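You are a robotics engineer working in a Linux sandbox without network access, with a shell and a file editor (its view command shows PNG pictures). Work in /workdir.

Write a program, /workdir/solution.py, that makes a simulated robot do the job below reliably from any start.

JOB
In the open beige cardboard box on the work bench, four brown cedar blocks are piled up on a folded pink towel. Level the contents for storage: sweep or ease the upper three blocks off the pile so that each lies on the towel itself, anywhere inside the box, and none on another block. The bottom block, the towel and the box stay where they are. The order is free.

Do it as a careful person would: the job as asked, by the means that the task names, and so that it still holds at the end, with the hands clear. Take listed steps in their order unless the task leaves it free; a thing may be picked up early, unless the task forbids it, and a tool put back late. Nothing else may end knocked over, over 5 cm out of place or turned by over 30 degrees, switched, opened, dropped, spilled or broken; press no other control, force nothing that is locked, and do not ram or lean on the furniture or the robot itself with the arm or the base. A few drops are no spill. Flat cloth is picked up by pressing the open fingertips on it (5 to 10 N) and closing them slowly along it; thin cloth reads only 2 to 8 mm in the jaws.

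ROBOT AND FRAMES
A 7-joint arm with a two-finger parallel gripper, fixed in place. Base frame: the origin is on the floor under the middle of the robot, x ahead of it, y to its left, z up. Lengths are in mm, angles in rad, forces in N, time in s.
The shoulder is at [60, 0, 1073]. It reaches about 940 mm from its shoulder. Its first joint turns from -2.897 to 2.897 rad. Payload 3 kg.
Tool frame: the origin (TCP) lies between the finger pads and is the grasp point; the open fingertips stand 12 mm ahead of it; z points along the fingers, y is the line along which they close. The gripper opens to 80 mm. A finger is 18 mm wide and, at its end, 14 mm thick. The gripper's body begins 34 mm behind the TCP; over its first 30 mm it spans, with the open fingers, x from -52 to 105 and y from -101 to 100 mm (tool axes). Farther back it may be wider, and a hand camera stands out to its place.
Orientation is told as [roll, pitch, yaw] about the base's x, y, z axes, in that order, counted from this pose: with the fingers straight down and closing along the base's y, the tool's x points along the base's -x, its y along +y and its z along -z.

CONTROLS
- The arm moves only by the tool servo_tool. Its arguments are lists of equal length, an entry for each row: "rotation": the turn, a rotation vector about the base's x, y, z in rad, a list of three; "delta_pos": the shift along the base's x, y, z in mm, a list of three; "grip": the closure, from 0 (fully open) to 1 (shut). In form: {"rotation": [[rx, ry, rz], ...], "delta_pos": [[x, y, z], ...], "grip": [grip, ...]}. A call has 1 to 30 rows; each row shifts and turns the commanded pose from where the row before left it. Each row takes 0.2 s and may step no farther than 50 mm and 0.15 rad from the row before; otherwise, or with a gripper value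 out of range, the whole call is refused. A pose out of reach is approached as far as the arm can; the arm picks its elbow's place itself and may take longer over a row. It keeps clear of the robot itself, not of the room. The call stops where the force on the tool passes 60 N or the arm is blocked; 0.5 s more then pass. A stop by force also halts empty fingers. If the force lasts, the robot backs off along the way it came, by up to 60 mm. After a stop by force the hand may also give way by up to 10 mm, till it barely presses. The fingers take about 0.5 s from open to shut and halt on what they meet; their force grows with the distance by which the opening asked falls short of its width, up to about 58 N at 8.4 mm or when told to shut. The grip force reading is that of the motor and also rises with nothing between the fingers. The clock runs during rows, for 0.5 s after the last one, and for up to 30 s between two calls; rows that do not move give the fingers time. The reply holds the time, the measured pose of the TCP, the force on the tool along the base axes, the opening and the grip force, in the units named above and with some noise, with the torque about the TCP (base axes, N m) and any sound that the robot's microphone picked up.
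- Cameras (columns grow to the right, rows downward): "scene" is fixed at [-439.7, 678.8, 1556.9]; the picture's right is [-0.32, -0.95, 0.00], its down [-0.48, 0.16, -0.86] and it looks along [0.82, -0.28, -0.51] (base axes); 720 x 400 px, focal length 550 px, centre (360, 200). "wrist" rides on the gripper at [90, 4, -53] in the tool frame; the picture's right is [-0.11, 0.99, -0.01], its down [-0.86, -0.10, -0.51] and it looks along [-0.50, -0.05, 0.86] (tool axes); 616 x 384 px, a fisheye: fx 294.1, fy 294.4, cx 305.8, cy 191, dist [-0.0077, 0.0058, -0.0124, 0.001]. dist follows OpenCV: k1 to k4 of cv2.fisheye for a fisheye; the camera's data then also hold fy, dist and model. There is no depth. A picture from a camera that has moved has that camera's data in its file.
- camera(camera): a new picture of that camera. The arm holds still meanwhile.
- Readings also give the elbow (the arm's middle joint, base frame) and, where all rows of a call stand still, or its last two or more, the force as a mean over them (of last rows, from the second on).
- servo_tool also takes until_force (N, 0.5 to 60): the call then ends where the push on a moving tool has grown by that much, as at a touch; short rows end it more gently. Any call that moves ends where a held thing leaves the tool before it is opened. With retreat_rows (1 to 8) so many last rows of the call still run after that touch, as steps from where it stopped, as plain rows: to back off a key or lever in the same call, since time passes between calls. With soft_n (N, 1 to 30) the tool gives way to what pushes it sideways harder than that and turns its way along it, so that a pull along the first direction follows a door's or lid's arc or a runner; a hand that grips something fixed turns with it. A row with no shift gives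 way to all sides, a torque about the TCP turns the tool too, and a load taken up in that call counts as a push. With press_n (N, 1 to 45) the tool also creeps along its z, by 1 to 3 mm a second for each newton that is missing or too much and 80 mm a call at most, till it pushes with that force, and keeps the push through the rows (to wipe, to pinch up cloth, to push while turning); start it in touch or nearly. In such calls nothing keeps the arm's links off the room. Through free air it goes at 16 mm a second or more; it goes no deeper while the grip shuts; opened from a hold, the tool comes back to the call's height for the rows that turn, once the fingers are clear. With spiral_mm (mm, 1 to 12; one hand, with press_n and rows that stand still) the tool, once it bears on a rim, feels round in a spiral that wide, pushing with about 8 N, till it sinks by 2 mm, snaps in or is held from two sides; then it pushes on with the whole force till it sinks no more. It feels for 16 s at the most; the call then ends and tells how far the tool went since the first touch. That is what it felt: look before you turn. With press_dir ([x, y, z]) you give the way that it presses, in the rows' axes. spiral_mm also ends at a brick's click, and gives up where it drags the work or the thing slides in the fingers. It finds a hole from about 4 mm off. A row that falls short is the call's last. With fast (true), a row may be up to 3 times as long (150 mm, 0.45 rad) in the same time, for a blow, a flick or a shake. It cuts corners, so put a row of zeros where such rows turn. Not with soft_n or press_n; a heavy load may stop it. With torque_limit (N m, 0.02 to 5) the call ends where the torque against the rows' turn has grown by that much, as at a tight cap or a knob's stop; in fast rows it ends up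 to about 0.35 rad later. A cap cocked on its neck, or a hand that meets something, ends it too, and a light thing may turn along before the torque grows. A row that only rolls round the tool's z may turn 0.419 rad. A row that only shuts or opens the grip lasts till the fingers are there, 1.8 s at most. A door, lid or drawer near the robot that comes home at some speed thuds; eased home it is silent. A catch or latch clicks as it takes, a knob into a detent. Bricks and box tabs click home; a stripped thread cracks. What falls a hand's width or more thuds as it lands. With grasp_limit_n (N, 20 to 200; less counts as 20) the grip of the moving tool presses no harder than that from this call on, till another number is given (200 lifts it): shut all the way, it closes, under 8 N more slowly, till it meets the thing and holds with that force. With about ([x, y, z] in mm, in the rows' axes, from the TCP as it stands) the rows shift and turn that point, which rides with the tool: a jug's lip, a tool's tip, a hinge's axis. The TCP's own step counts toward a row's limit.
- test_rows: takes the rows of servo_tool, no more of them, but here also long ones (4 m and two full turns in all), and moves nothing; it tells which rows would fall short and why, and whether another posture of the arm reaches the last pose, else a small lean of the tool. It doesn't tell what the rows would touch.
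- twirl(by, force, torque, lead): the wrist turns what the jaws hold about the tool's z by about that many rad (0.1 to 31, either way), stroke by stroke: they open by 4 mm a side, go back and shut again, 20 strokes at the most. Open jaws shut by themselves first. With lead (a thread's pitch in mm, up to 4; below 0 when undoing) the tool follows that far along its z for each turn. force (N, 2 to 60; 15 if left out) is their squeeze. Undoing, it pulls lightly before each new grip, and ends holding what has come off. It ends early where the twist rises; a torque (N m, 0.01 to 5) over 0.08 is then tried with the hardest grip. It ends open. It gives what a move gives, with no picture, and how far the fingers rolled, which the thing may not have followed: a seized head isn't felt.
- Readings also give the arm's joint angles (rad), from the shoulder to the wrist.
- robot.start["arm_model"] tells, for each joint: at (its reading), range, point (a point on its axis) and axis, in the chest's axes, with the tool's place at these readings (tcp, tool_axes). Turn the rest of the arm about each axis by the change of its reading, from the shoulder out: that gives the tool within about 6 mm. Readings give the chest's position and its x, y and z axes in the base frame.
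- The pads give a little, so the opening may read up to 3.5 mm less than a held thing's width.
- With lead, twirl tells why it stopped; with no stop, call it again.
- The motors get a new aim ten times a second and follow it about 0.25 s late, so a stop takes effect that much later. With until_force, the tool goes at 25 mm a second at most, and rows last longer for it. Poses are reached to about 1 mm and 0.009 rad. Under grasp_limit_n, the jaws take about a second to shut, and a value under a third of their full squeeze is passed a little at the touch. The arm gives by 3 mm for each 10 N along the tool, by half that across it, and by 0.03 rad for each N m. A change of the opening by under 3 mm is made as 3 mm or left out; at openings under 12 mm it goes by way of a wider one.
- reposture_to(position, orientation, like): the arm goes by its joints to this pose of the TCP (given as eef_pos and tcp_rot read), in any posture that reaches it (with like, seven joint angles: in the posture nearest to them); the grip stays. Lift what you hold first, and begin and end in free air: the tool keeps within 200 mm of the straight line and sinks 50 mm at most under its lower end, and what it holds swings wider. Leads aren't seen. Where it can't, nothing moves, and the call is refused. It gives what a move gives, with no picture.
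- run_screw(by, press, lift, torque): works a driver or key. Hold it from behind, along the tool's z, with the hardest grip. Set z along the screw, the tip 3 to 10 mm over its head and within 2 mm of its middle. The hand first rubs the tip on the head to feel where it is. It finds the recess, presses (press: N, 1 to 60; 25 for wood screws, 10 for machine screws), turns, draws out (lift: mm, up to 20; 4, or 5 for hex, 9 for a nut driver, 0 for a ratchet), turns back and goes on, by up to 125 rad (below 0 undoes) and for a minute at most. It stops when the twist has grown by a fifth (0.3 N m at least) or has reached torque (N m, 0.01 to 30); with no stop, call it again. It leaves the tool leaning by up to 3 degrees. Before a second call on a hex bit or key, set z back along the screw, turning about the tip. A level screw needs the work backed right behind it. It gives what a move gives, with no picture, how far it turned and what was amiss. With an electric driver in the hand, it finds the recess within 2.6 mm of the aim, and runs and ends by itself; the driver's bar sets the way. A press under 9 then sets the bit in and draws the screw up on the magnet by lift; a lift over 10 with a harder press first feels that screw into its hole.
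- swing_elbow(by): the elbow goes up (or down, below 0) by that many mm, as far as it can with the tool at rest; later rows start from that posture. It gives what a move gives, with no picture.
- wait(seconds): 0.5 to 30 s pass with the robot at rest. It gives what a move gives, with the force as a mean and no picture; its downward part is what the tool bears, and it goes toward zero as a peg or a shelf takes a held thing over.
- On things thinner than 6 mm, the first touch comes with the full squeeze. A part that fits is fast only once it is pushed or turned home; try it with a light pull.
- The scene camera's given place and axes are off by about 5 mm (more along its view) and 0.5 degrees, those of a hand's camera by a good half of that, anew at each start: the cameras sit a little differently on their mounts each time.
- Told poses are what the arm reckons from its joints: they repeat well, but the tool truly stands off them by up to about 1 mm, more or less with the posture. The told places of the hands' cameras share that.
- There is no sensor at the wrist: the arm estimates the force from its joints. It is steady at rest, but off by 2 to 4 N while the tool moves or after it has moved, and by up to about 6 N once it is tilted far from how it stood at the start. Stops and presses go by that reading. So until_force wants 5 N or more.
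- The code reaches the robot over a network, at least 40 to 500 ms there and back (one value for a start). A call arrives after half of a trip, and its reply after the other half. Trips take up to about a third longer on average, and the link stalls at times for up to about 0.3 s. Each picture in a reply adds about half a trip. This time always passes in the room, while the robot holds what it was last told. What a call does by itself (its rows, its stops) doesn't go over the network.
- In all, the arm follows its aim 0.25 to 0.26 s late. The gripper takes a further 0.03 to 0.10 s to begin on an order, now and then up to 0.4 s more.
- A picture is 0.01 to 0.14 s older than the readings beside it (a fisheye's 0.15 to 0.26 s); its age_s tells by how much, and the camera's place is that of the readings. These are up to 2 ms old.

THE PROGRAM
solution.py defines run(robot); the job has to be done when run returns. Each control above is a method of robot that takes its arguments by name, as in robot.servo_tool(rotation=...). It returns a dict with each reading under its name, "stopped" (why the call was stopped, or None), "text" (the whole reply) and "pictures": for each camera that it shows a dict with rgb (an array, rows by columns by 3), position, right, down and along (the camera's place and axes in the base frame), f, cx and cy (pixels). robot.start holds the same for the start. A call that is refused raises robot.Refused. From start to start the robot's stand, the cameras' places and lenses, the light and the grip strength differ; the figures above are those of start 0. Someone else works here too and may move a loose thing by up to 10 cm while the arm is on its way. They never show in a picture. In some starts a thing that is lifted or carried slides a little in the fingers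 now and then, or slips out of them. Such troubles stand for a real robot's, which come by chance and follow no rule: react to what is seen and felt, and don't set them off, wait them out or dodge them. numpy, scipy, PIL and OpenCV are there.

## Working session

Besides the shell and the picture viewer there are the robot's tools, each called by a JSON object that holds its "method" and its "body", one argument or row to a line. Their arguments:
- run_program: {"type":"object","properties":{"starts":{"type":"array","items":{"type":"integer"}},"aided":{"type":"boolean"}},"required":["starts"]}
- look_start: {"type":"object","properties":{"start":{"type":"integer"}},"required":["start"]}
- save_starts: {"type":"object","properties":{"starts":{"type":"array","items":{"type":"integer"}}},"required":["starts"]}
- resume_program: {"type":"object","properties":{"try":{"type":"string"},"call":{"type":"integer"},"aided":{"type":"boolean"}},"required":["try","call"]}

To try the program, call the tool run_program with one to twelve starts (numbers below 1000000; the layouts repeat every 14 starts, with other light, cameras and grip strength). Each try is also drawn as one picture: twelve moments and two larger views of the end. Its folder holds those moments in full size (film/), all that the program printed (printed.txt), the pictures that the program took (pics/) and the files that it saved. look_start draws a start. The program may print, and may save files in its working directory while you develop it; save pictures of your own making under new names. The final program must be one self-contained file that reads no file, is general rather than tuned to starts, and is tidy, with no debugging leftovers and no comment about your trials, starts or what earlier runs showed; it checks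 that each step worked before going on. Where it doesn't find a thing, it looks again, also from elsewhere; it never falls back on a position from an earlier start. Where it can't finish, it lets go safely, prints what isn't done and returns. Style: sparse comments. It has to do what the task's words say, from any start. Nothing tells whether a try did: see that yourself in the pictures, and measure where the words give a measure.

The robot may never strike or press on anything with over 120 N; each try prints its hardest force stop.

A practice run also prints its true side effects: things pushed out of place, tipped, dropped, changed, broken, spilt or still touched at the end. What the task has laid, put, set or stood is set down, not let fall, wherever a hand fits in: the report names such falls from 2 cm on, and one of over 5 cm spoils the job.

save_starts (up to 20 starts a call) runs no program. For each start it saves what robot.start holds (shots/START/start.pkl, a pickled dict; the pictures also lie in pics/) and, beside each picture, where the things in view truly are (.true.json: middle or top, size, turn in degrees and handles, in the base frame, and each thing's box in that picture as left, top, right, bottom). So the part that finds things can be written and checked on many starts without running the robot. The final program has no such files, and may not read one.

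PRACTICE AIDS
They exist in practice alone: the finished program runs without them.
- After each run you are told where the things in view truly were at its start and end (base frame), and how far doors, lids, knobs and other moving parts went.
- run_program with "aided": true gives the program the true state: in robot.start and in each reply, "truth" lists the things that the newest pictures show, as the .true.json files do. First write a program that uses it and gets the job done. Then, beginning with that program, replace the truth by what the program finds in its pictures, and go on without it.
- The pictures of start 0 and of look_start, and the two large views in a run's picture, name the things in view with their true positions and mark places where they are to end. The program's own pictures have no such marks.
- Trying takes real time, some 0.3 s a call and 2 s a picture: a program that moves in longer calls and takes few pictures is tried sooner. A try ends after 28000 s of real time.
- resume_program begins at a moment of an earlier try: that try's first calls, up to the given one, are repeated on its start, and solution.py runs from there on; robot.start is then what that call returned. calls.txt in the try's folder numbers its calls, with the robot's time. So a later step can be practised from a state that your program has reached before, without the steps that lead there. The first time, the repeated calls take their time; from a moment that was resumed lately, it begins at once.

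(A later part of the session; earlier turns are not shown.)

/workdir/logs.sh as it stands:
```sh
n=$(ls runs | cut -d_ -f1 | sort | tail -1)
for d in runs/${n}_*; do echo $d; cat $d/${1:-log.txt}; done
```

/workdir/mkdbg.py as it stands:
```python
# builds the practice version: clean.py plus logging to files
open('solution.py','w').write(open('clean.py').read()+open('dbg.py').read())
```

View /workdir/pics/seq.png

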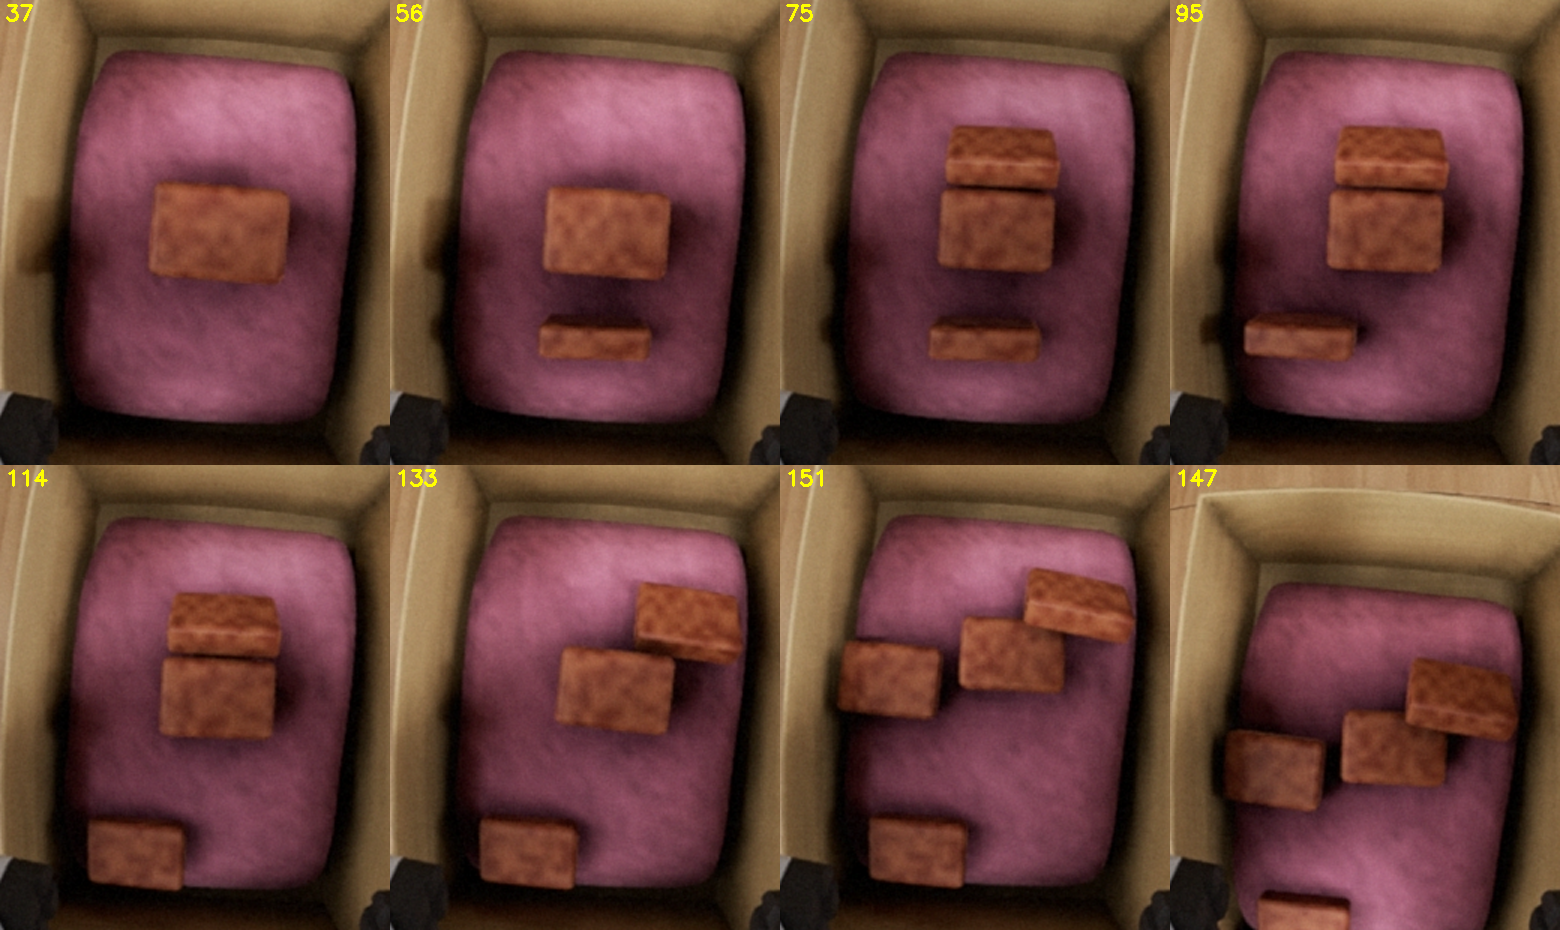

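```bash
cd /workdir && cat runs/018_start204/printed.txt; awk '{printf "%s:%s:%s ", $1,$2,substr($4,1,1)}' runs/018_start204/calls.txt; echo; ls runs/018_start204/pics | grep png | cut -c1-3 | tr '\n' ' '; echo;  awk '{printf "%s:%s:%s ", $1,$2,substr($4,1,1)}' runs/018_start211/calls.txt | tail -c 700; python3 mkdbg.py
```

```text
3 block(s) still on the pile, 0 off it but not flat: sweep
2 block(s) still on the pile, 1 off it but not flat: sweep
1 block(s) still on the pile, 2 off it but not flat: sweep
0 block(s) still on the pile, 2 off it but not flat: tip
0 block(s) still on the pile, 1 off it but not flat: tip
Done: all four blocks lie flat on the towel.
1:2.4:s 2:2.8:c 3:9.9:s 4:10.4:c 5:12.6:s 6:13.1:c 7:16.2:s 8:16.7:c 9:18.6:s 10:19.1:c 11:21.1:s 12:21.5:c 13:23.6:s 14:24.1:c 15:26.1:s 16:26.5:c 17:32.2:s 18:32.7:c 19:35.2:s 20:35.7:c 21:40.0:s 22:40.5:c 23:43.0:s 24:43.5:c 25:45.5:s 26:45.9:c 27:47.9:s 28:48.3:c 29:50.3:s 30:50.8:c 31:52.7:s 32:53.1:c 33:57.1:s 34:57.6:c 35:59.8:s 36:62.0:s 37:63.3:s 38:64.7:s 39:67.0:s 40:67.4:c 41:69.4:s 42:69.8:c 43:71.8:s 44:72.2:c 45:74.1:s 46:74.5:c 47:76.5:s 48:76.9:c 49:82.0:s 50:82.4:c 51:84.6:s 52:87.6:s 53:88.9:s 54:90.5:s 55:92.8:s 56:93.3:c 57:95.3:s 58:95.8:c 59:97.7:s 60:98.2:c 61:100.1:s 62:100.5:c 63:102.5:s 64:103.0:c 65:110.7:s 66:111.2:c 67:113.4:s 68:117.2:s 69:118.7:s 70:120.5:s 71:124.6:s 72:125.0:c 73:127.0:s 74:127.5:c 75:129.4:s 76:129.9:c 77:131.9:s 78:132.3:c 79:134.2:s 80:134.7:c 81:141.8:s 82:142.2:c 83:144.4:s 84:148.2:s 85:150.6:s 86:152.3:s 87:154.7:s 88:155.1:c 89:157.1:s 90:157.5:c 91:159.5:s 92:159.9:c 93:161.9:s 94:162.3:c 95:164.3:s 96:164.7:c 97:171.8:s 98:172.2:c 99:174.4:s 100:178.2:s 101:180.6:s 102:182.4:s 103:184.7:s 104:185.2:c 105:187.1:s 106:187.6:c 107:189.7:s 108:190.1:c 109:192.1:s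 110:192.5:c 111:194.5:s 112:194.9:c 113:201.3:s 
000 000 002 005 007 010 012 014 017 019 023 025 028 030 033 035 037 040 043 050 053 055 057 060 063 071 073 075 078 080 083 091 093 095 098 100 103 110 112 115 117 119 122 129 131 133 136 138 
89.1:s 69:91.3:s 70:92.7:s 71:96.4:s 72:96.5:c 73:97.9:s 74:98.0:c 75:99.4:s 76:99.4:c 77:100.8:s 78:100.9:c 79:102.3:s 80:102.3:c 81:107.8:s 82:107.9:c 83:109.7:s 84:112.4:s 85:114.3:s 86:115.4:s 87:117.4:s 88:117.5:c 89:118.9:s 90:118.9:c 91:120.3:s 92:120.4:c 93:121.8:s 94:121.8:c 95:123.2:s 96:123.3:c 97:130.9:s 98:131.0:c 99:132.8:s 100:135.8:s 101:138.0:s 102:139.1:s 103:142.9:s 104:143.0:c 105:144.4:s 106:144.4:c 107:145.8:s 108:145.9:c 109:147.3:s 110:147.3:c 111:148.8:s 112:148.8:c 113:156.1:s 114:156.1:c 115:157.9:s 116:160.9:s 117:161.9:s 118:163.3:s 119:167.0:s 120:167.1:c 121:168.5:s 122:168.5:c 123:169.9:s 124:170.0:c 125:171.4:s 126:171.5:c 127:172.9:s 128:172.9:c 129:179.4:s 
```

{"method": "run_program", "body": {
  "starts": [211,204],
  "aided": true
}}

```text
start 211: the program ran to its end; ended at 153 s after 113 calls; force stops 0; side effects: none; picture: runs/019_start211/film.png
truly, at the start (base frame, mm): cedar block middle [446.0, 440.0, 846.0], turned -98.0 degrees; folded hand towel middle [447.0, 440.0, 765.0]; cedar block middle [447.0, 440.0, 830.0], turned -98.0 degrees; cedar block middle [447.0, 440.0, 814.0], turned -98.0 degrees; cedar block middle [447.0, 440.0, 798.0], turned -98.0 degrees; keepsake box middle [447.0, 440.0, 790.0], turned -98.0 degrees
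truly, at the end (base frame, mm): cedar block middle [367.0, 462.0, 799.0], turned -101.0 degrees; folded hand towel middle [447.0, 441.0, 765.0]; cedar block middle [486.0, 490.0, 797.0], turned -99.0 degrees; cedar block middle [451.0, 497.0, 797.0], turned -99.0 degrees; cedar block middle [455.0, 441.0, 799.0], turned -96.0 degrees; keepsake box middle [447.0, 440.0, 790.0], turned -98.0 degrees; spare bobbin middle [402.0, 628.0, 743.0], turned -26.0 degrees; spare bobbin middle [346.0, 631.0, 743.0], turned -59.0 degrees; thread spool middle [351.0, 706.0, 763.0], turned -49.0 degrees; thread spool middle [450.0, 707.0, 763.0], turned 17.0 degrees; sewing machine start key middle [609.0, 724.0, 908.0], slid to -0.0 (shut 0.0, open 2.0); handkerchief middle [236.0, 641.0, 738.0], its own corners [[160.0, 574.0, 738.0], [303.0, 565.0, 738.0], [313.0, 708.0, 738.0], [170.0, 717.0, 738.0]], 100% lying open; presser foot lever middle [568.0, 757.0, 916.0], turned to 48.0 degrees (shut 0.0, open 50.0); sewing machine needle bar middle [615.0, 743.0, 890.0], slid to 0.0 (shut 0.0, open 23.0); thread spool middle [327.0, 751.0, 763.0], turned -17.0 degrees; sewing machine presser bar middle [618.0, 764.0, 849.0], slid to 11.5 (shut 0.0, open 12.0)
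truly, parts that move: presser foot lever turns from 0 (shut) to 50 (open) degrees: 48 at the start, 48 to 48 on the way, 48 at the end; sewing machine start key slides from 0 (shut) to 2 (open) mm: -0 at the start, -0 to -0 on the way, -0 at the end; sewing machine needle bar slides from 0 (shut) to 23 (open) mm: 0 at the start, 0 to 0 on the way, 0 at the end; sewing machine presser foot slides from 0 (shut) to 5 (open) mm: -0 at the start, -0 to -0 on the way, -0 at the end; sewing machine presser bar slides from 0 (shut) to 12 (open) mm: 11.5 at the start, 11.5 to 11.5 on the way, 11.5 at the end
3 block(s) still on the pile, 0 off it but not flat: sweep
2 block(s) still on the pile, 1 off it but not flat: sweep
1 block(s) still on the pile, 2 off it but not flat: sweep
0 block(s) still on the pile, 2 off it but not flat: tip
0 block(s) still on the pile, 1 off it but not flat: slide
Done: all four blocks lie flat on the towel.

start 204: the program ran to its end; ended at 202 s after 113 calls; force stops 0; side effects: none; picture: runs/019_start204/film.png
truly, at the start (base frame, mm): cedar block middle [432.0, 491.0, 934.0], turned -98.0 degrees; folded hand towel middle [432.0, 491.0, 839.0]; cedar block middle [432.0, 491.0, 914.0], turned -98.0 degrees; cedar block middle [432.0, 491.0, 895.0], turned -98.0 degrees; cedar block middle [432.0, 491.0, 875.0], turned -98.0 degrees; keepsake box middle [432.0, 491.0, 867.0], turned -98.0 degrees
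truly, at the end (base frame, mm): cedar block middle [342.0, 498.0, 877.0], turned -94.0 degrees; folded hand towel middle [432.0, 491.0, 839.0]; cedar block middle [504.0, 478.0, 877.0], turned -100.0 degrees; cedar block middle [439.0, 546.0, 876.0], turned -97.0 degrees; cedar block middle [431.0, 492.0, 877.0], turned -97.0 degrees; keepsake box middle [432.0, 491.0, 867.0], turned -98.0 degrees; spare bobbin middle [405.0, 683.0, 816.0], turned -51.0 degrees; spare bobbin middle [349.0, 714.0, 816.0], turned 37.0 degrees; sewing machine start key middle [584.0, 793.0, 994.0], slid to -0.0 (shut 0.0, open 2.0); thread spool middle [364.0, 783.0, 837.0], turned 21.0 degrees; handkerchief middle [187.0, 675.0, 810.0], its own corners [[109.0, 597.0, 810.0], [265.0, 597.0, 810.0], [265.0, 753.0, 810.0], [109.0, 752.0, 810.0]], 100% lying open; sewing machine needle bar middle [590.0, 813.0, 975.0], slid to 0.0 (shut 0.0, open 25.0); thread spool middle [400.0, 842.0, 837.0], turned -32.0 degrees; sewing machine presser bar middle [591.0, 837.0, 931.0], slid to 12.5 (shut 0.0, open 13.0); sewing machine presser foot middle [591.0, 827.0, 889.0], slid to -0.0 (shut 0.0, open 5.0)
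truly, parts that move: sewing machine start key slides from 0 (shut) to 2 (open) mm: -0 at the start, -0 to -0 on the way, -0 at the end; presser foot lever turns from 0 (shut) to 50 (open) degrees: 48 at the start, 48 to 48 on the way, 48 at the end; sewing machine needle bar slides from 0 (shut) to 25 (open) mm: 0 at the start, 0 to 0 on the way, 0 at the end; sewing machine presser bar slides from 0 (shut) to 13 (open) mm: 12.5 at the start, 12.5 to 12.5 on the way, 12.5 at the end; sewing machine presser foot slides from 0 (shut) to 5 (open) mm: -0 at the start, -0 to -0 on the way, -0 at the end; bobbin winder start key slides from 0 (shut) to 2 (open) mm: -0 at the start, -0 to -0 on the way, -0 at the end
3 block(s) still on the pile, 0 off it but not flat: sweep
2 block(s) still on the pile, 1 off it but not flat: sweep
1 block(s) still on the pile, 2 off it but not flat: sweep
0 block(s) still on the pile, 2 off it but not flat: tip
0 block(s) still on the pile, 1 off it but not flat: tip
Done: all four blocks lie flat on the towel.
```

```bash
cd /workdir && bash logs.sh; printf 'def run(robot):\n    robot.wait(seconds=1)\n' > solution.py
```

```text
runs/019_start204
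base [431.9 492.4 874.4] [49.7 34.7 19.3] err [-1.1 -0.7 -0.6] towel [230. 173.   0.]
 n4 (0,0,56 t2) T (0,-1,60 t0)(0,-1,40 t0)(0,-1,21 t0)(0,-1,1 t0)
   sweep 173deg c1.3 -> (-50,-1,0 t0) n3 (-0,0,37 t2)(-59,-3,6 t81) T (-57,-4,10 t89)(-1,-2,41 t0)(0,-1,21 t0)(0,-1,1 t0)
   sweep -7deg c1.3 -> (50,1,0 t0) n2 (0,0,19 t1)(46,-3,5 t83)(-59,-3,7 t82) T (-57,-4,10 t89)(44,-4,10 t88)(1,-1,21 t1)(-1,-2,2 t1)
   sweep 83deg c2.2 -> (-0,57,0 t0) n1 (-1,0,-1 t3)(-0,57,-1 t6)(45,-1,5 t85)(-59,-4,6 t85) T (-57,-4,10 t90)(45,-4,10 t88)(-0,54,2 t0)(-1,-1,2 t1)
   tip -10deg c1.2 -> (78,-3,-1 t0) n1 (-1,0,-1 t3)(0,56,-2 t6)(74,-3,-1 t1)(-59,-3,6 t85) T (-57,-4,10 t90)(73,-5,3 t180)(-0,54,2 t1)(-1,-1,2 t1)
   tip 177deg c1.5 -> (-91,-6,-1 t0) n1 (-1,0,-1 t1)(-92,-5,0 t4)(-0,56,-2 t2)(75,-3,-1 t1) T (-90,-6,3 t179)(73,-5,3 t180)(-0,54,2 t1)(-1,-1,3 t1)
runs/019_start211
base [446.3 441.2 796.3] [50.6 36.  16.1] err [-1.8  0.7  0.6] towel [215. 161.   0.]
 n4 (0,0,47 t0) T (-0,-1,50 t0)(1,-1,34 t0)(1,-1,18 t0)(1,-1,2 t0)
   sweep 171deg c1.5 -> (-50,1,0 t0) n3 (-0,0,31 t1)(-52,7,9 t83) T (-51,8,12 t88)(1,-0,34 t1)(1,-1,18 t1)(1,-1,2 t1)
   sweep -8deg c2.0 -> (50,0,0 t0) n2 (2,-0,15 t2)(37,-2,10 t56)(-52,7,9 t84) T (-51,8,12 t89)(36,-2,13 t51)(2,-1,18 t0)(1,-1,2 t0)
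   sweep 82deg c4.0 -> (1,58,0 t0) n1 (11,-0,4 t15)(-3,57,-1 t4)(36,-3,11 t51)(-53,8,9 t85) T (-52,8,13 t90)(36,-2,13 t46)(-3,56,2 t2)(10,0,2 t1)
   tip 169deg c1.4 -> (-84,10,4 t0) n1 (10,-1,4 t14)(-83,9,-0 t5)(-4,57,-1 t1)(36,-3,11 t50) T (-81,10,3 t179)(36,-2,13 t46)(-3,56,2 t3)(10,0,3 t1)
   slide 83deg c6.2 -> (36,56,4 t0) n1 (9,4,0 t3)(33,55,-2 t1)(-84,11,-1 t4)(-4,58,-2 t4) T (-81,10,3 t178)(32,54,1 t4)(-3,56,1 t4)(9,1,3 t1)
```

{"method": "resume_program", "body": {
  "try": "018_start204",
  "call": 39
}}

```text
start 204: the program ran to its end; ended at 69 s after 1 calls; force stops 0; side effects: none; picture: runs/020_start204/film.png
truly, at the start (base frame, mm): cedar block middle [432.0, 491.0, 934.0], turned -98.0 degrees; folded hand towel middle [432.0, 491.0, 839.0]; cedar block middle [432.0, 491.0, 914.0], turned -98.0 degrees; cedar block middle [432.0, 491.0, 895.0], turned -98.0 degrees; cedar block middle [432.0, 491.0, 875.0], turned -98.0 degrees; keepsake box middle [432.0, 491.0, 867.0], turned -98.0 degrees
truly, at the end (base frame, mm): cedar block middle [380.0, 499.0, 884.0], turned -96.0 degrees; folded hand towel middle [432.0, 491.0, 839.0]; cedar block middle [431.0, 491.0, 915.0], turned -98.0 degrees; cedar block middle [432.0, 491.0, 895.0], turned -98.0 degrees; cedar block middle [432.0, 491.0, 875.0], turned -98.0 degrees; keepsake box middle [432.0, 491.0, 867.0], turned -98.0 degrees; spare bobbin middle [405.0, 683.0, 816.0], turned -51.0 degrees; spare bobbin middle [349.0, 714.0, 816.0], turned 37.0 degrees; handkerchief middle [187.0, 675.0, 810.0], its own corners [[109.0, 597.0, 810.0], [265.0, 597.0, 810.0], [265.0, 753.0, 810.0], [109.0, 752.0, 810.0]], 100% lying open; thread spool middle [364.0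, 783.0, 837.0], turned 21.0 degrees; thread spool middle [231.0, 818.0, 837.0], turned -46.0 degrees; sewing machine start key middle [584.0, 793.0, 994.0], slid to -0.0 (shut 0.0, open 2.0); thread spool middle [400.0, 842.0, 837.0], turned -32.0 degrees; sewing machine needle bar middle [590.0, 813.0, 975.0], slid to 0.0 (shut 0.0, open 25.0); sewing machine presser bar middle [591.0, 837.0, 931.0], slid to 12.5 (shut 0.0, open 13.0); sewing machine presser foot middle [591.0, 827.0, 889.0], slid to -0.0 (shut 0.0, open 5.0)
truly, parts that move: sewing machine start key slides from 0 (shut) to 2 (open) mm: -0 at the start, -0 to -0 on the way, -0 at the end; sewing machine needle bar slides from 0 (shut) to 25 (open) mm: 0 at the start, 0 to 0 on the way, 0 at the end; sewing machine presser bar slides from 0 (shut) to 13 (open) mm: 12.5 at the start, 12.5 to 12.5 on the way, 12.5 at the end; sewing machine presser foot slides from 0 (shut) to 5 (open) mm: -0 at the start, -0 to -0 on the way, -0 at the end
```

{"method": "resume_program", "body": {
  "try": "018_start204",
  "call": 71
}}

```text
start 204: the program ran to its end; ended at 127 s after 1 calls; force stops 0; side effects: cedar was dropped, not set down; picture: runs/021_start204/film.png
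truly, at the start (base frame, mm): cedar block middle [432.0, 491.0, 934.0], turned -98.0 degrees; folded hand towel middle [432.0, 491.0, 839.0]; cedar block middle [432.0, 491.0, 914.0], turned -98.0 degrees; cedar block middle [432.0, 491.0, 895.0], turned -98.0 degrees; cedar block middle [432.0, 491.0, 875.0], turned -98.0 degrees; keepsake box middle [432.0, 491.0, 867.0], turned -98.0 degrees
truly, at the end (base frame, mm): cedar block middle [380.0, 499.0, 884.0], turned -96.0 degrees; folded hand towel middle [432.0, 491.0, 839.0]; cedar block middle [476.0, 486.0, 884.0], turned -97.0 degrees; cedar block middle [436.0, 549.0, 876.0], turned -101.0 degrees; cedar block middle [431.0, 492.0, 876.0], turned -97.0 degrees; keepsake box middle [432.0, 491.0, 867.0], turned -98.0 degrees; spare bobbin middle [405.0, 683.0, 816.0], turned -51.0 degrees; spare bobbin middle [349.0, 714.0, 816.0], turned 37.0 degrees; handkerchief middle [187.0, 675.0, 810.0], its own corners [[109.0, 597.0, 810.0], [265.0, 597.0, 810.0], [265.0, 753.0, 810.0], [109.0, 752.0, 810.0]], 100% lying open; thread spool middle [364.0, 783.0, 837.0], turned 21.0 degrees; thread spool middle [231.0, 818.0, 837.0], turned -46.0 degrees; sewing machine start key middle [584.0, 793.0, 994.0], slid to -0.0 (shut 0.0, open 2.0); thread spool middle [400.0, 842.0, 837.0], turned -32.0 degrees; sewing machine needle bar middle [590.0, 813.0, 975.0], slid to 0.0 (shut 0.0, open 25.0); sewing machine presser bar middle [591.0, 837.0, 931.0], slid to 12.5 (shut 0.0, open 13.0); sewing machine presser foot middle [591.0, 827.0, 889.0], slid to -0.0 (shut 0.0, open 5.0)
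truly, parts that move: sewing machine start key slides from 0 (shut) to 2 (open) mm: -0 at the start, -0 to -0 on the way, -0 at the end; sewing machine needle bar slides from 0 (shut) to 25 (open) mm: 0 at the start, 0 to 0 on the way, 0 at the end; sewing machine presser bar slides from 0 (shut) to 13 (open) mm: 12.5 at the start, 12.5 to 12.5 on the way, 12.5 at the end; sewing machine presser foot slides from 0 (shut) to 5 (open) mm: -0 at the start, -0 to -0 on the way, -0 at the end
```

{"method": "resume_program", "body": {
  "try": "018_start204",
  "call": 55
}}

```text
start 204: the program ran to its end; ended at 95 s after 1 calls; force stops 0; side effects: cedar was dropped, not set down; picture: runs/022_start204/film.png
truly, at the start (base frame, mm): cedar block middle [432.0, 491.0, 934.0], turned -98.0 degrees; folded hand towel middle [432.0, 491.0, 839.0]; cedar block middle [432.0, 491.0, 914.0], turned -98.0 degrees; cedar block middle [432.0, 491.0, 895.0], turned -98.0 degrees; cedar block middle [432.0, 491.0, 875.0], turned -98.0 degrees; keepsake box middle [432.0, 491.0, 867.0], turned -98.0 degrees
truly, at the end (base frame, mm): cedar block middle [380.0, 499.0, 884.0], turned -96.0 degrees; folded hand towel middle [432.0, 491.0, 839.0]; cedar block middle [477.0, 486.0, 884.0], turned -97.0 degrees; cedar block middle [431.0, 492.0, 895.0], turned -95.0 degrees; cedar block middle [431.0, 492.0, 876.0], turned -98.0 degrees; keepsake box middle [432.0, 491.0, 867.0], turned -98.0 degrees; spare bobbin middle [405.0, 683.0, 816.0], turned -51.0 degrees; spare bobbin middle [349.0, 714.0, 816.0], turned 37.0 degrees; handkerchief middle [187.0, 675.0, 810.0], its own corners [[109.0, 597.0, 810.0], [265.0, 597.0, 810.0],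 [265.0, 753.0, 810.0], [109.0, 752.0, 810.0]], 100% lying open; thread spool middle [364.0, 783.0, 837.0], turned 21.0 degrees; thread spool middle [231.0, 818.0, 837.0], turned -46.0 degrees; sewing machine start key middle [584.0, 793.0, 994.0], slid to -0.0 (shut 0.0, open 2.0); thread spool middle [400.0, 842.0, 837.0], turned -32.0 degrees; sewing machine needle bar middle [590.0, 813.0, 975.0], slid to 0.0 (shut 0.0, open 25.0); sewing machine presser bar middle [591.0, 837.0, 931.0], slid to 12.5 (shut 0.0, open 13.0); sewing machine presser foot middle [591.0, 827.0, 889.0], slid to -0.0 (shut 0.0, open 5.0)
truly, parts that move: sewing machine start key slides from 0 (shut) to 2 (open) mm: -0 at the start, -0 to -0 on the way, -0 at the end; sewing machine needle bar slides from 0 (shut) to 25 (open) mm: 0 at the start, 0 to 0 on the way, 0 at the end; sewing machine presser bar slides from 0 (shut) to 13 (open) mm: 12.5 at the start, 12.5 to 12.5 on the way, 12.5 at the end; sewing machine presser foot slides from 0 (shut) to 5 (open) mm: -0 at the start, -0 to -0 on the way, -0 at the end
```

```bash
cd /workdir && sed -n 63,72p runs/019_start211/calls.txt; cat > solution.py <<'E'
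import numpy as np
def show(r):
    print(np.round(r['eef_pos'],1), np.round(r['ft_force'],1), [(np.round(x['centre']).astype(int).tolist(),x['tilt']) for x in r.get('truth',[]) if x['name']=='cedar block'][1:])
def run(robot):
    show(robot.start)
    a=np.radians(82); d=np.array([np.cos(a),np.sin(a),0])
    for s in (25,15,15,10,8,8):
        show(robot.servo_tool(rotation=[[0,0,0]],delta_pos=[(d*s).tolist()],grip=[1]))
        robot.camera(camera='wrist')
    show(robot.servo_tool(rotation=[[0,0,0]]*2,delta_pos=[[0,0,25]]*2,grip=[1]*2))
    show(robot.wait(seconds=3))
    show(robot.wait(seconds=5))
E
```

```text
63 74.0 s servo_tool
64 74.0 s camera
65 81.1 s servo_tool
66 81.2 s camera
67 83.0 s servo_tool
68 85.9 s servo_tool
69 87.0 s servo_tool
70 88.4 s servo_tool
71 92.1 s servo_tool
72 92.2 s camera
```

{"method": "resume_program", "body": {
  "try": "019_start211",
  "call": 68,
  "aided": true
}}

```text
start 211: the program ran to its end; ended at 101 s after 15 calls; force stops 0; side effects: none; picture: runs/023_start211/film.png
truly, at the start (base frame, mm): cedar block middle [446.0, 440.0, 846.0], turned -98.0 degrees; folded hand towel middle [447.0, 440.0, 765.0]; cedar block middle [447.0, 440.0, 830.0], turned -98.0 degrees; cedar block middle [447.0, 440.0, 814.0], turned -98.0 degrees; cedar block middle [447.0, 440.0, 798.0], turned -98.0 degrees; keepsake box middle [447.0, 440.0, 790.0], turned -98.0 degrees
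truly, at the end (base frame, mm): cedar block middle [396.0, 456.0, 809.0], turned -101.0 degrees; folded hand towel middle [447.0, 440.0, 765.0]; cedar block middle [486.0, 434.0, 809.0], turned -96.0 degrees; cedar block middle [450.0, 498.0, 797.0], turned -98.0 degrees; cedar block middle [461.0, 445.0, 799.0], turned -97.0 degrees; keepsake box middle [447.0, 440.0, 790.0], turned -98.0 degrees; spare bobbin middle [402.0, 628.0, 743.0], turned -26.0 degrees; spare bobbin middle [346.0, 631.0, 743.0], turned -59.0 degrees; thread spool middle [450.0, 707.0, 763.0], turned 17.0 degrees; thread spool middle [351.0, 706.0, 763.0], turned -49.0 degrees; sewing machine start key middle [609.0, 724.0, 908.0], slid to -0.0 (shut 0.0, open 2.0); handkerchief middle [236.0, 641.0, 738.0], its own corners [[160.0, 574.0, 738.0], [303.0, 565.0, 738.0], [313.0, 708.0, 738.0], [170.0, 717.0, 738.0]], 100% lying open; presser foot lever middle [568.0, 757.0, 916.0], turned to 48.0 degrees (shut 0.0, open 50.0); sewing machine needle bar middle [615.0, 743.0, 890.0], slid to 0.0 (shut 0.0, open 23.0); thread spool middle [327.0, 751.0, 763.0], turned -17.0 degrees; sewing machine presser foot middle [618.0, 755.0, 811.0], slid to -0.0 (shut 0.0, open 5.0)
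truly, parts that move: presser foot lever turns from 0 (shut) to 50 (open) degrees: 48 at the start, 48 to 48 on the way, 48 at the end; sewing machine start key slides from 0 (shut) to 2 (open) mm: -0 at the start, -0 to -0 on the way, -0 at the end; sewing machine needle bar slides from 0 (shut) to 23 (open) mm: 0 at the start, 0 to 0 on the way, 0 at the end; sewing machine presser bar slides from 0 (shut) to 12 (open) mm: 11.5 at the start, 11.5 to 11.5 on the way, 11.5 at the end; sewing machine presser foot slides from 0 (shut) to 5 (open) mm: -0 at the start, -0 to -0 on the way, -0 at the end
[439.6 386.3 823.2] [ 0.3  0.5 -0.1] [([482, 434, 809], 51), ([448, 440, 814], 0), ([447, 440, 798], 0)]
[443.1 411.  823.3] [0.8 0.2 0.9] [([482, 434, 809], 49), ([447, 445, 814], 0), ([447, 441, 798], 0)]
[446.3 426.  823.2] [0.9 0.6 0.9] [([480, 434, 808], 44), ([447, 461, 814], 1), ([447, 441, 798], 1)]
[447.6 440.8 823.4] [1.2 1.1 0.7] [([479, 435, 808], 42), ([448, 477, 810], 29), ([448, 441, 798], 1)]
[449.4 450.9 823. ] [ 1.  -0.1 -0.6] [([480, 436, 808], 41), ([450, 487, 806], 24), ([448, 442, 798], 1)]
[450.1 458.8 823.1] [ 0.6  1.6 -0.3] [([479, 436, 808], 38), ([450, 493, 805], 24), ([448, 444, 798], 1)]
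[451.  466.5 823.2] [ 0.6  0.9 -1.1] [([479, 436, 808], 35), ([450, 498, 798], 3), ([449, 446, 798], 0)]
[451.3 466.5 873. ] [0.4 0.9 0. ] [([482, 435, 808], 36), ([450, 498, 797], 3), ([453, 446, 798], 1)]
[451.2 466.6 872.9] [0.4 0.8 0. ] [([486, 434, 809], 46), ([450, 498, 797], 3), ([461, 445, 799], 1)]
[451.2 466.6 872.9] [0.4 0.8 0. ] [([486, 434, 809], 46), ([450, 498, 797], 3), ([461, 445, 799], 1)]
```

```bash
cd /workdir && ls runs | cut -d_ -f1 | uniq -c | tr '\n' ' '; echo; grep -l 'T (' runs/*/log.txt | tr '\n' ' '; echo; for f in $(grep -l '^base' runs/01[2-5]*/log.txt); do echo $f; sed -n 1,2p $f | cut -c1-110; done 2>/dev/null | head -60
```

```text
      3 002       1 003       5 004       4 005       1 006       1 007       1 008       8 009       3 010       7 011       2 012       6 014       4 015      12 016       1 017      12 018       2 019       1 020       1 021       1 022       1 023 
runs/010_start2/log.txt runs/010_start4/log.txt runs/010_start9/log.txt runs/011_start0/log.txt runs/011_start1/log.txt runs/011_start3/log.txt runs/011_start5/log.txt runs/011_start6/log.txt runs/011_start7/log.txt runs/011_start8/log.txt runs/014_start0/log.txt runs/014_start10/log.txt runs/014_start11/log.txt runs/014_start5/log.txt runs/014_start6/log.txt runs/014_start7/log.txt runs/015_start0/log.txt runs/015_start5/log.txt runs/015_start6/log.txt runs/015_start7/log.txt runs/017_start108/log.txt runs/019_start204/log.txt runs/019_start211/log.txt 
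runs/014_start0/log.txt
base [473.  495.4 905.2] [51.9 36.8 20.6] err [ 1.1 -1.3  2.6] towel [239. 181.   0.]
 n4 (-1,1,61 t2) T (1,1,63 t0)(1,1,42 t0)(1,1,22 t0)(1,1,2 t0)
runs/014_start10/log.txt
base [432.2 537.4 742.4] [45.  31.4 15.2] err [ 1.1  1.3 -4.2] towel [211. 157.   0.]
 n4 (-0,1,44 t3) T (-0,-0,46 t0)(-0,-0,31 t0)(-0,-0,16 t0)(-0,-0,1 t0)
runs/014_start11/log.txt
base [419.7 521.4 917.1] [49.1 34.6 18.9] err [0.1 3.8 2.9] towel [230. 174.   0.]
 n4 (-0,0,55 t3) T (0,1,56 t0)(0,1,37 t0)(0,1,18 t0)(0,1,-1 t0)
runs/014_start5/log.txt
base [404.3 461.6 852.3] [45.  32.  17.3] err [ 0.2 -0.2  0. ] towel [214. 161.   0.]
 n4 (0,0,51 t1) T (1,0,51 t0)(-0,0,34 t0)(1,0,17 t0)(1,0,-1 t0)
runs/014_start6/log.txt
 [short [-2.8 -2.7  0.1] None {'rest': 2} ]
base [476.9 521.8 905.8] [53.2 37.2 19.4] err [-0.6 -0.   1.8] towel [240. 182.   0.]
runs/014_start7/log.txt
base [500.1 444.8 945.7] [56.2 39.7 21.7] err [ 0.2 -0.7  1.2] towel [237. 179.   0.]
 n4 (-0,0,64 t1) T (-0,0,66 t0)(-0,0,44 t0)(-0,0,22 t0)(-0,0,0 t0)
runs/015_start0/log.txt
base [473.5 496.4 906.4] [52.3 37.1 20. ] err [ 1.1 -1.1  2.8] towel [237. 180.   0.]
 n4 (0,0,59 t2) T (1,-0,62 t0)(1,-0,41 t0)(1,-0,21 t0)(1,-0,1 t0)
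runs/015_start5/log.txt
base [404.6 462.1 851.3] [45.6 32.2 17.2] err [ 0.  -0.9  1.2] towel [214. 161.   0.]
 n4 (0,-0,50 t3) T (0,-0,52 t0)(-1,0,35 t0)(0,-0,18 t0)(0,-0,-0 t0)
runs/015_start6/log.txt
 [short [-3.7 -3.3 -0.9] None {'rest': 2} ]
base [477.6 522.  905.1] [53.6 37.5 19.4] err [-0.5 -0.2  1.9] towel [241. 182.   0.]
runs/015_start7/log.txt
base [500.1 444.8 944.6] [56.  39.8 21.9] err [ 0.1 -0.7  2. ] towel [236. 179.   0.]
 n4 (-0,0,64 t3) T (-0,0,67 t0)(-0,0,45 t0)(-0,0,23 t0)(-0,0,1 t0)
```

```bash
cd /workdir && for d in runs/016_*; do echo $d; cat $d/log.txt | sed 's/ T $//' | cut -c1-150; done
```

```text
runs/016_start100
base [381.9 570.7 798.8] [45.9 32.  16.1] err [0.3 1.8 0.7] towel [214. 162.   0.]
 n4 (-1,1,47 t1)
   sweep -172deg c1.4 -> (-48,1,0 t0) n3 (-2,1,31 t1)(-44,-0,7 t82)
   sweep 7deg c1.4 -> (48,0,0 t0) n2 (2,-0,15 t1)(48,-2,7 t84)(-44,-1,6 t84)
   sweep 95deg c2.5 -> (5,54,0 t0) n1 (-0,1,-0 t2)(5,54,-0 t3)(48,-1,7 t84)(-44,-0,6 t85)
   tip 8deg c1.3 -> (78,-1,-0 t0) n1 (-1,1,-0 t1)(-45,0,7 t89)(4,54,-1 t3)(81,-2,2 t2)
   tip -172deg c1.2 -> (-73,0,-0 t0) n1 (-0,1,-1 t3)(81,-2,-0 t2)(6,55,-2 t3)(-72,-0,-1 t4)
runs/016_start101
base [427.  525.3 923.7] [52.8 36.8 19.1] err [ 3.8 -1.2  0.9] towel [229. 173.   0.]
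 n4 (0,0,56 t1)
   sweep 180deg c1.3 -> (-51,-0,0 t0) n3 (-7,0,37 t1)(-55,-0,7 t79)
   sweep -0deg c1.3 -> (51,1,0 t0) n2 (2,0,18 t1)(58,-0,8 t84)(-55,-1,6 t83)
   sweep 88deg c2.7 -> (3,60,0 t0) n1 (1,1,-1 t2)(58,0,8 t85)(3,61,-2 t0)(-54,-0,7 t85)
   tip 178deg c1.3 -> (-88,0,-1 t0) n1 (0,1,-1 t2)(58,1,8 t85)(-93,1,0 t0)(2,62,-2 t3)
   tip 1deg c2.3 -> (92,2,-1 t0) n1 (1,1,-0 t1)(-91,1,0 t2)(91,1,0 t3)(2,61,-2 t4)
runs/016_start102
base [453.7 435.5 952.8] [50.3 35.9 21.5] err [0.3 0.4 6.1] towel [239. 181.   0.]
 n4 (0,1,63 t2)
   sweep -176deg c1.2 -> (-51,-1,0 t0) n2 (-1,1,20 t3)(-58,-1,6 t90)(-80,-1,6 t88)
   sweep 90deg c1.9 -> (1,58,0 t0) n1 (-0,1,-0 t1)(-58,-0,6 t88)(1,58,-0 t3)(-81,-1,7 t88)
   slide 92deg c3.0 -> (-58,58,6 t88) n1 (-1,1,0 t1)(1,59,-0 t8)(-83,-1,7 t84)(-56,58,5 t88)
   tip -177deg c1.8 -> (-89,58,0 t0) n1 (-1,1,1 t2)(1,59,0 t9)(-93,56,1 t3)(-84,-2,7 t85)
   tip 2deg c1.6 -> (-53,-2,1 t0) n1 (-1,1,-1 t0)(1,59,-0 t9)(-48,-2,-1 t3)(-94,57,0 t4)
runs/016_start103
base [404.3 462.4 851.9] [45.5 31.7 17.2] err [2.8 2.7 2. ] towel [213. 160.   0.]
 n4 (0,-0,51 t2)
   sweep -166deg c1.3 -> (-49,-2,0 t0) n2 (-0,0,16 t2)(-47,-2,5 t87)(-72,-4,6 t79)
   sweep 101deg c2.3 -> (1,53,0 t0) n1 (-0,1,-0 t1)(-70,-3,5 t90)(-1,55,-2 t3)(-47,-2,5 t88)
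   slide 102deg c3.3 -> (-47,51,5 t88) n1 (1,0,-0 t6)(-71,-4,5 t85)(-2,55,-1 t3)(-45,51,5 t90)
   tip 14deg c1.6 -> (-44,-4,-0 t0) n1 (-0,1,-0 t0)(-45,49,4 t89)(-2,55,-2 t1)(-42,-2,-1 t2)
   tip -166deg c2.6 -> (-74,48,-0 t0) n1 (-1,1,-0 t2)(-76,49,-1 t4)(-2,55,-1 t2)(-42,-2,-1 t2)
runs/016_start104
base [477.1 521.7 909. ] [53.2 38.  18.8] err [-1.5  3.8  2.3] towel [238. 180.   0.]
 n4 (0,1,55 t3)
   sweep -169deg c1.3 -> (-51,1,0 t0) n3 (-11,1,36 t5)(-53,-0,7 t81)
   sweep 12deg c1.4 -> (51,1,0 t0) n2 (2,1,18 t1)(60,1,8 t80)(-52,-0,7 t85)
   sweep 101deg c2.2 -> (3,60,0 t0) n1 (1,2,-1 t1)(59,0,8 t83)(3,60,-2 t2)(-52,0,7 t85)
   tip -167deg c1.1 -> (-86,-1,-1 t0) n1 (-0,2,-2 t3)(2,60,-2 t0)(-84,-1,-2 t1)(60,-0,7 t83)
   tip 10deg c1.8 -> (94,-1,-2 t0) n1 (1,1,-1 t2)(92,-1,0 t1)(-83,-2,-1 t6)(3,60,-2 t9)
runs/016_start105
base [500.3 444.8 946.8] [56.  39.5 21.7] err [-3.1  2.6 -1.3] towel [236. 178.   0.]
 n4 (0,0,65 t3)
   sweep 175deg c1.3 -> (-52,-1,0 t0) n3 (-4,0,42 t3)(-52,2,8 t79)
   sweep -6deg c1.3 -> (52,0,0 t0) n2 (4,1,20 t5)(61,-0,8 t82)(-53,1,6 t81)
   sweep 84deg c3.0 -> (4,63,0 t0) n1 (0,1,-1 t1)(3,65,-2 t2)(61,-0,8 t83)(-52,2,8 t85)
   tip 174deg c1.2 -> (-88,2,-1 t0) n1 (1,1,0 t2)(-92,2,-0 t3)(4,65,-1 t5)(61,0,9 t83)
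   tip -6deg c2.9 -> (97,0,0 t0) n1 (1,1,-1 t1)(97,-0,1 t1)(-91,2,-1 t6)(3,64,-2 t2)
runs/016_start106
base [432.1 490.9 876. ] [49.1 34.7 19.3] err [-1.4  1.9  6.5] towel [230. 173.   0.]
 n4 (0,1,56 t3)
   sweep 173deg c1.3 -> (-50,-0,0 t0) n3 (-1,1,37 t0)(-45,-3,5 t86)
   sweep -8deg c1.3 -> (49,1,0 t0) n2 (7,-0,18 t4)(-45,-4,6 t86)(56,-1,6 t82)
   sweep 82deg c2.1 -> (7,56,0 t0) n1 (-1,1,-1 t0)(56,-1,6 t83)(7,57,-1 t5)(-46,-4,5 t86)
   tip 173deg c1.4 -> (-78,-5,-1 t0) n1 (-1,1,-1 t3)(56,-0,6 t83)(8,58,-2 t5)(-80,-1,-0 t4)
   tip -9deg c1.9 -> (89,-1,-1 t0) n1 (-1,1,-1 t1)(7,57,-1 t4)(-80,-3,-0 t5)(90,-1,0 t3)
runs/016_start107
 [short [-10.   -8.3  -0.2] None {'rest': 2} ]
base [568.8 475.3 789.6] [50.7 35.9 17.5] err [4.1 1.5 1.6] towel [213. 161.   0.]
 n4 (-1,1,51 t0)
   sweep 177deg c1.4 -> (-50,1,0 t0) n3 (-11,1,34 t6)(-56,-0,6 t79)
   sweep -3deg c1.4 -> (50,1,0 t0) n2 (6,1,16 t5)(60,0,6 t84)(-55,-1,7 t84)
   sweep 87deg c3.6 -> (6,58,0 t0) n1 (1,2,-1 t2)(6,57,-3 t3)(60,1,7 t86)(-55,0,7 t85)
   tip 178deg c1.9 -> (-88,-0,-1 t0) n1 (1,2,-1 t2)(-88,-0,-1 t1)(7,58,-3 t5)(59,2,6 t86)
   tip -3deg c5.8 -> (91,2,-1 t0) n1 (1,2,-1 t3)(-90,0,-1 t3)(6,58,-2 t3)(94,2,-1 t11)
runs/016_start108
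base [431.9 537.  743.3] [44.9 31.3 15. ] err [-0.5  2.4  4.3] towel [209. 156.   0.]
 n4 (0,1,43 t3)
   sweep -171deg c1.7 -> (-48,2,0 t0) n3 (-4,1,29 t1)(-44,1,7 t83)
   sweep 10deg c1.6 -> (48,1,0 t0) n2 (4,1,14 t1)(50,1,8 t88)(-44,2,7 t84)
   sweep 100deg c2.5 -> (4,52,0 t0) n1 (-0,1,-1 t1)(3,50,-1 t1)(50,-1,7 t89)(-44,2,7 t85)
   tip -171deg c1.2 -> (-72,3,-1 t0) n1 (0,2,-2 t2)(49,-1,7 t86)(2,51,-0 t1)(-75,2,0 t7)
   tip 11deg c1.4 -> (77,-1,-2 t0) n1 (0,1,-1 t1)(3,51,-0 t1)(77,-0,1 t1)(-72,2,0 t1)
runs/016_start109
base [419.3 522.3 915.6] [49.3 34.3 18.9] err [ 0.4 -2.2 -0.7] towel [230. 173.   0.]
 n4 (-0,1,56 t2)
   sweep -171deg c1.3 -> (-49,1,0 t0) n3 (-13,-0,37 t1)(-55,-1,8 t77)
   sweep 10deg c1.3 -> (50,1,0 t0) n1 (0,0,-1 t2)(67,-0,7 t89)(42,-2,6 t88)(-55,-0,8 t88)
   tip -171deg c1.5 -> (-86,-0,-1 t0) n1 (-0,0,1 t3)(67,0,8 t87)(-90,-0,1 t2)(42,-2,7 t88)
   slide 103deg c3.2 -> (63,57,8 t87) n1 (0,1,0 t1)(-91,-1,0 t1)(63,57,5 t90)(41,-0,7 t87)
   tip 12deg c2.5 -> (93,59,0 t0) n1 (0,0,0 t0)(41,-1,7 t86)(-91,-0,1 t2)(93,59,-2 t7)
   tip 7deg c1.6 -> (73,-2,0 t0) n1 (0,0,-0 t2)(-91,-0,1 t2)(73,-1,-0 t0)(93,58,-1 t4)
runs/016_start110
base [529.5 471.1 759.7] [48.7 34.  17.3] err [0.5 1.  3.7] towel [210. 157.   0.]
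 n4 (-0,1,50 t1)
   sweep 170deg c1.4 -> (-50,-1,0 t0) n3 (-4,0,33 t1)(-47,1,8 t83)
   sweep -12deg c1.4 -> (49,0,0 t0) n2 (4,0,17 t2)(54,-2,9 t84)(-47,1,8 t84)
   sweep 78deg c3.0 -> (4,56,0 t0) n1 (0,1,0 t1)(55,-2,8 t85)(3,56,-1 t1)(-47,1,9 t85)
   tip 168deg c1.3 -> (-78,1,0 t0) n1 (-0,1,-0 t1)(-78,1,1 t2)(4,56,-1 t5)(54,-2,8 t86)
   tip -11deg c2.8 -> (85,-2,-0 t0) n1 (0,1,-1 t4)(84,-2,1 t12)(5,56,0 t3)(-79,-0,1 t11)
runs/016_start111
 [short [-5.6 -5.7 -1. ] None {'rest': 2} ]
base [524.7 487.1 896. ] [52.6 37.  19.1] err [-2.   0.8  2.8] towel [232. 176.   0.]
 n4 (-0,0,56 t1)
   sweep 165deg c1.3 -> (-51,-0,0 t0) n3 (-1,-0,37 t1)(-49,-0,6 t85)
   sweep -16deg c1.3 -> (51,-1,0 t0) n2 (1,-0,18 t2)(57,-1,6 t84)(-48,1,7 t86)
   sweep 74deg c2.5 -> (1,60,0 t0) n1 (0,0,-1 t0)(-1,60,-2 t0)(57,-1,6 t84)(-49,0,7 t86)
   tip 163deg c1.1 -> (-82,1,-1 t0) n1 (0,1,-2 t2)(57,-1,6 t85)(-0,61,-3 t3)(-87,1,0 t2)
   tip -14deg c1.9 -> (91,-0,-2 t0) n1 (-0,1,-1 t4)(95,0,0 t2)(-87,2,0 t1)(-0,61,-2 t2)
```

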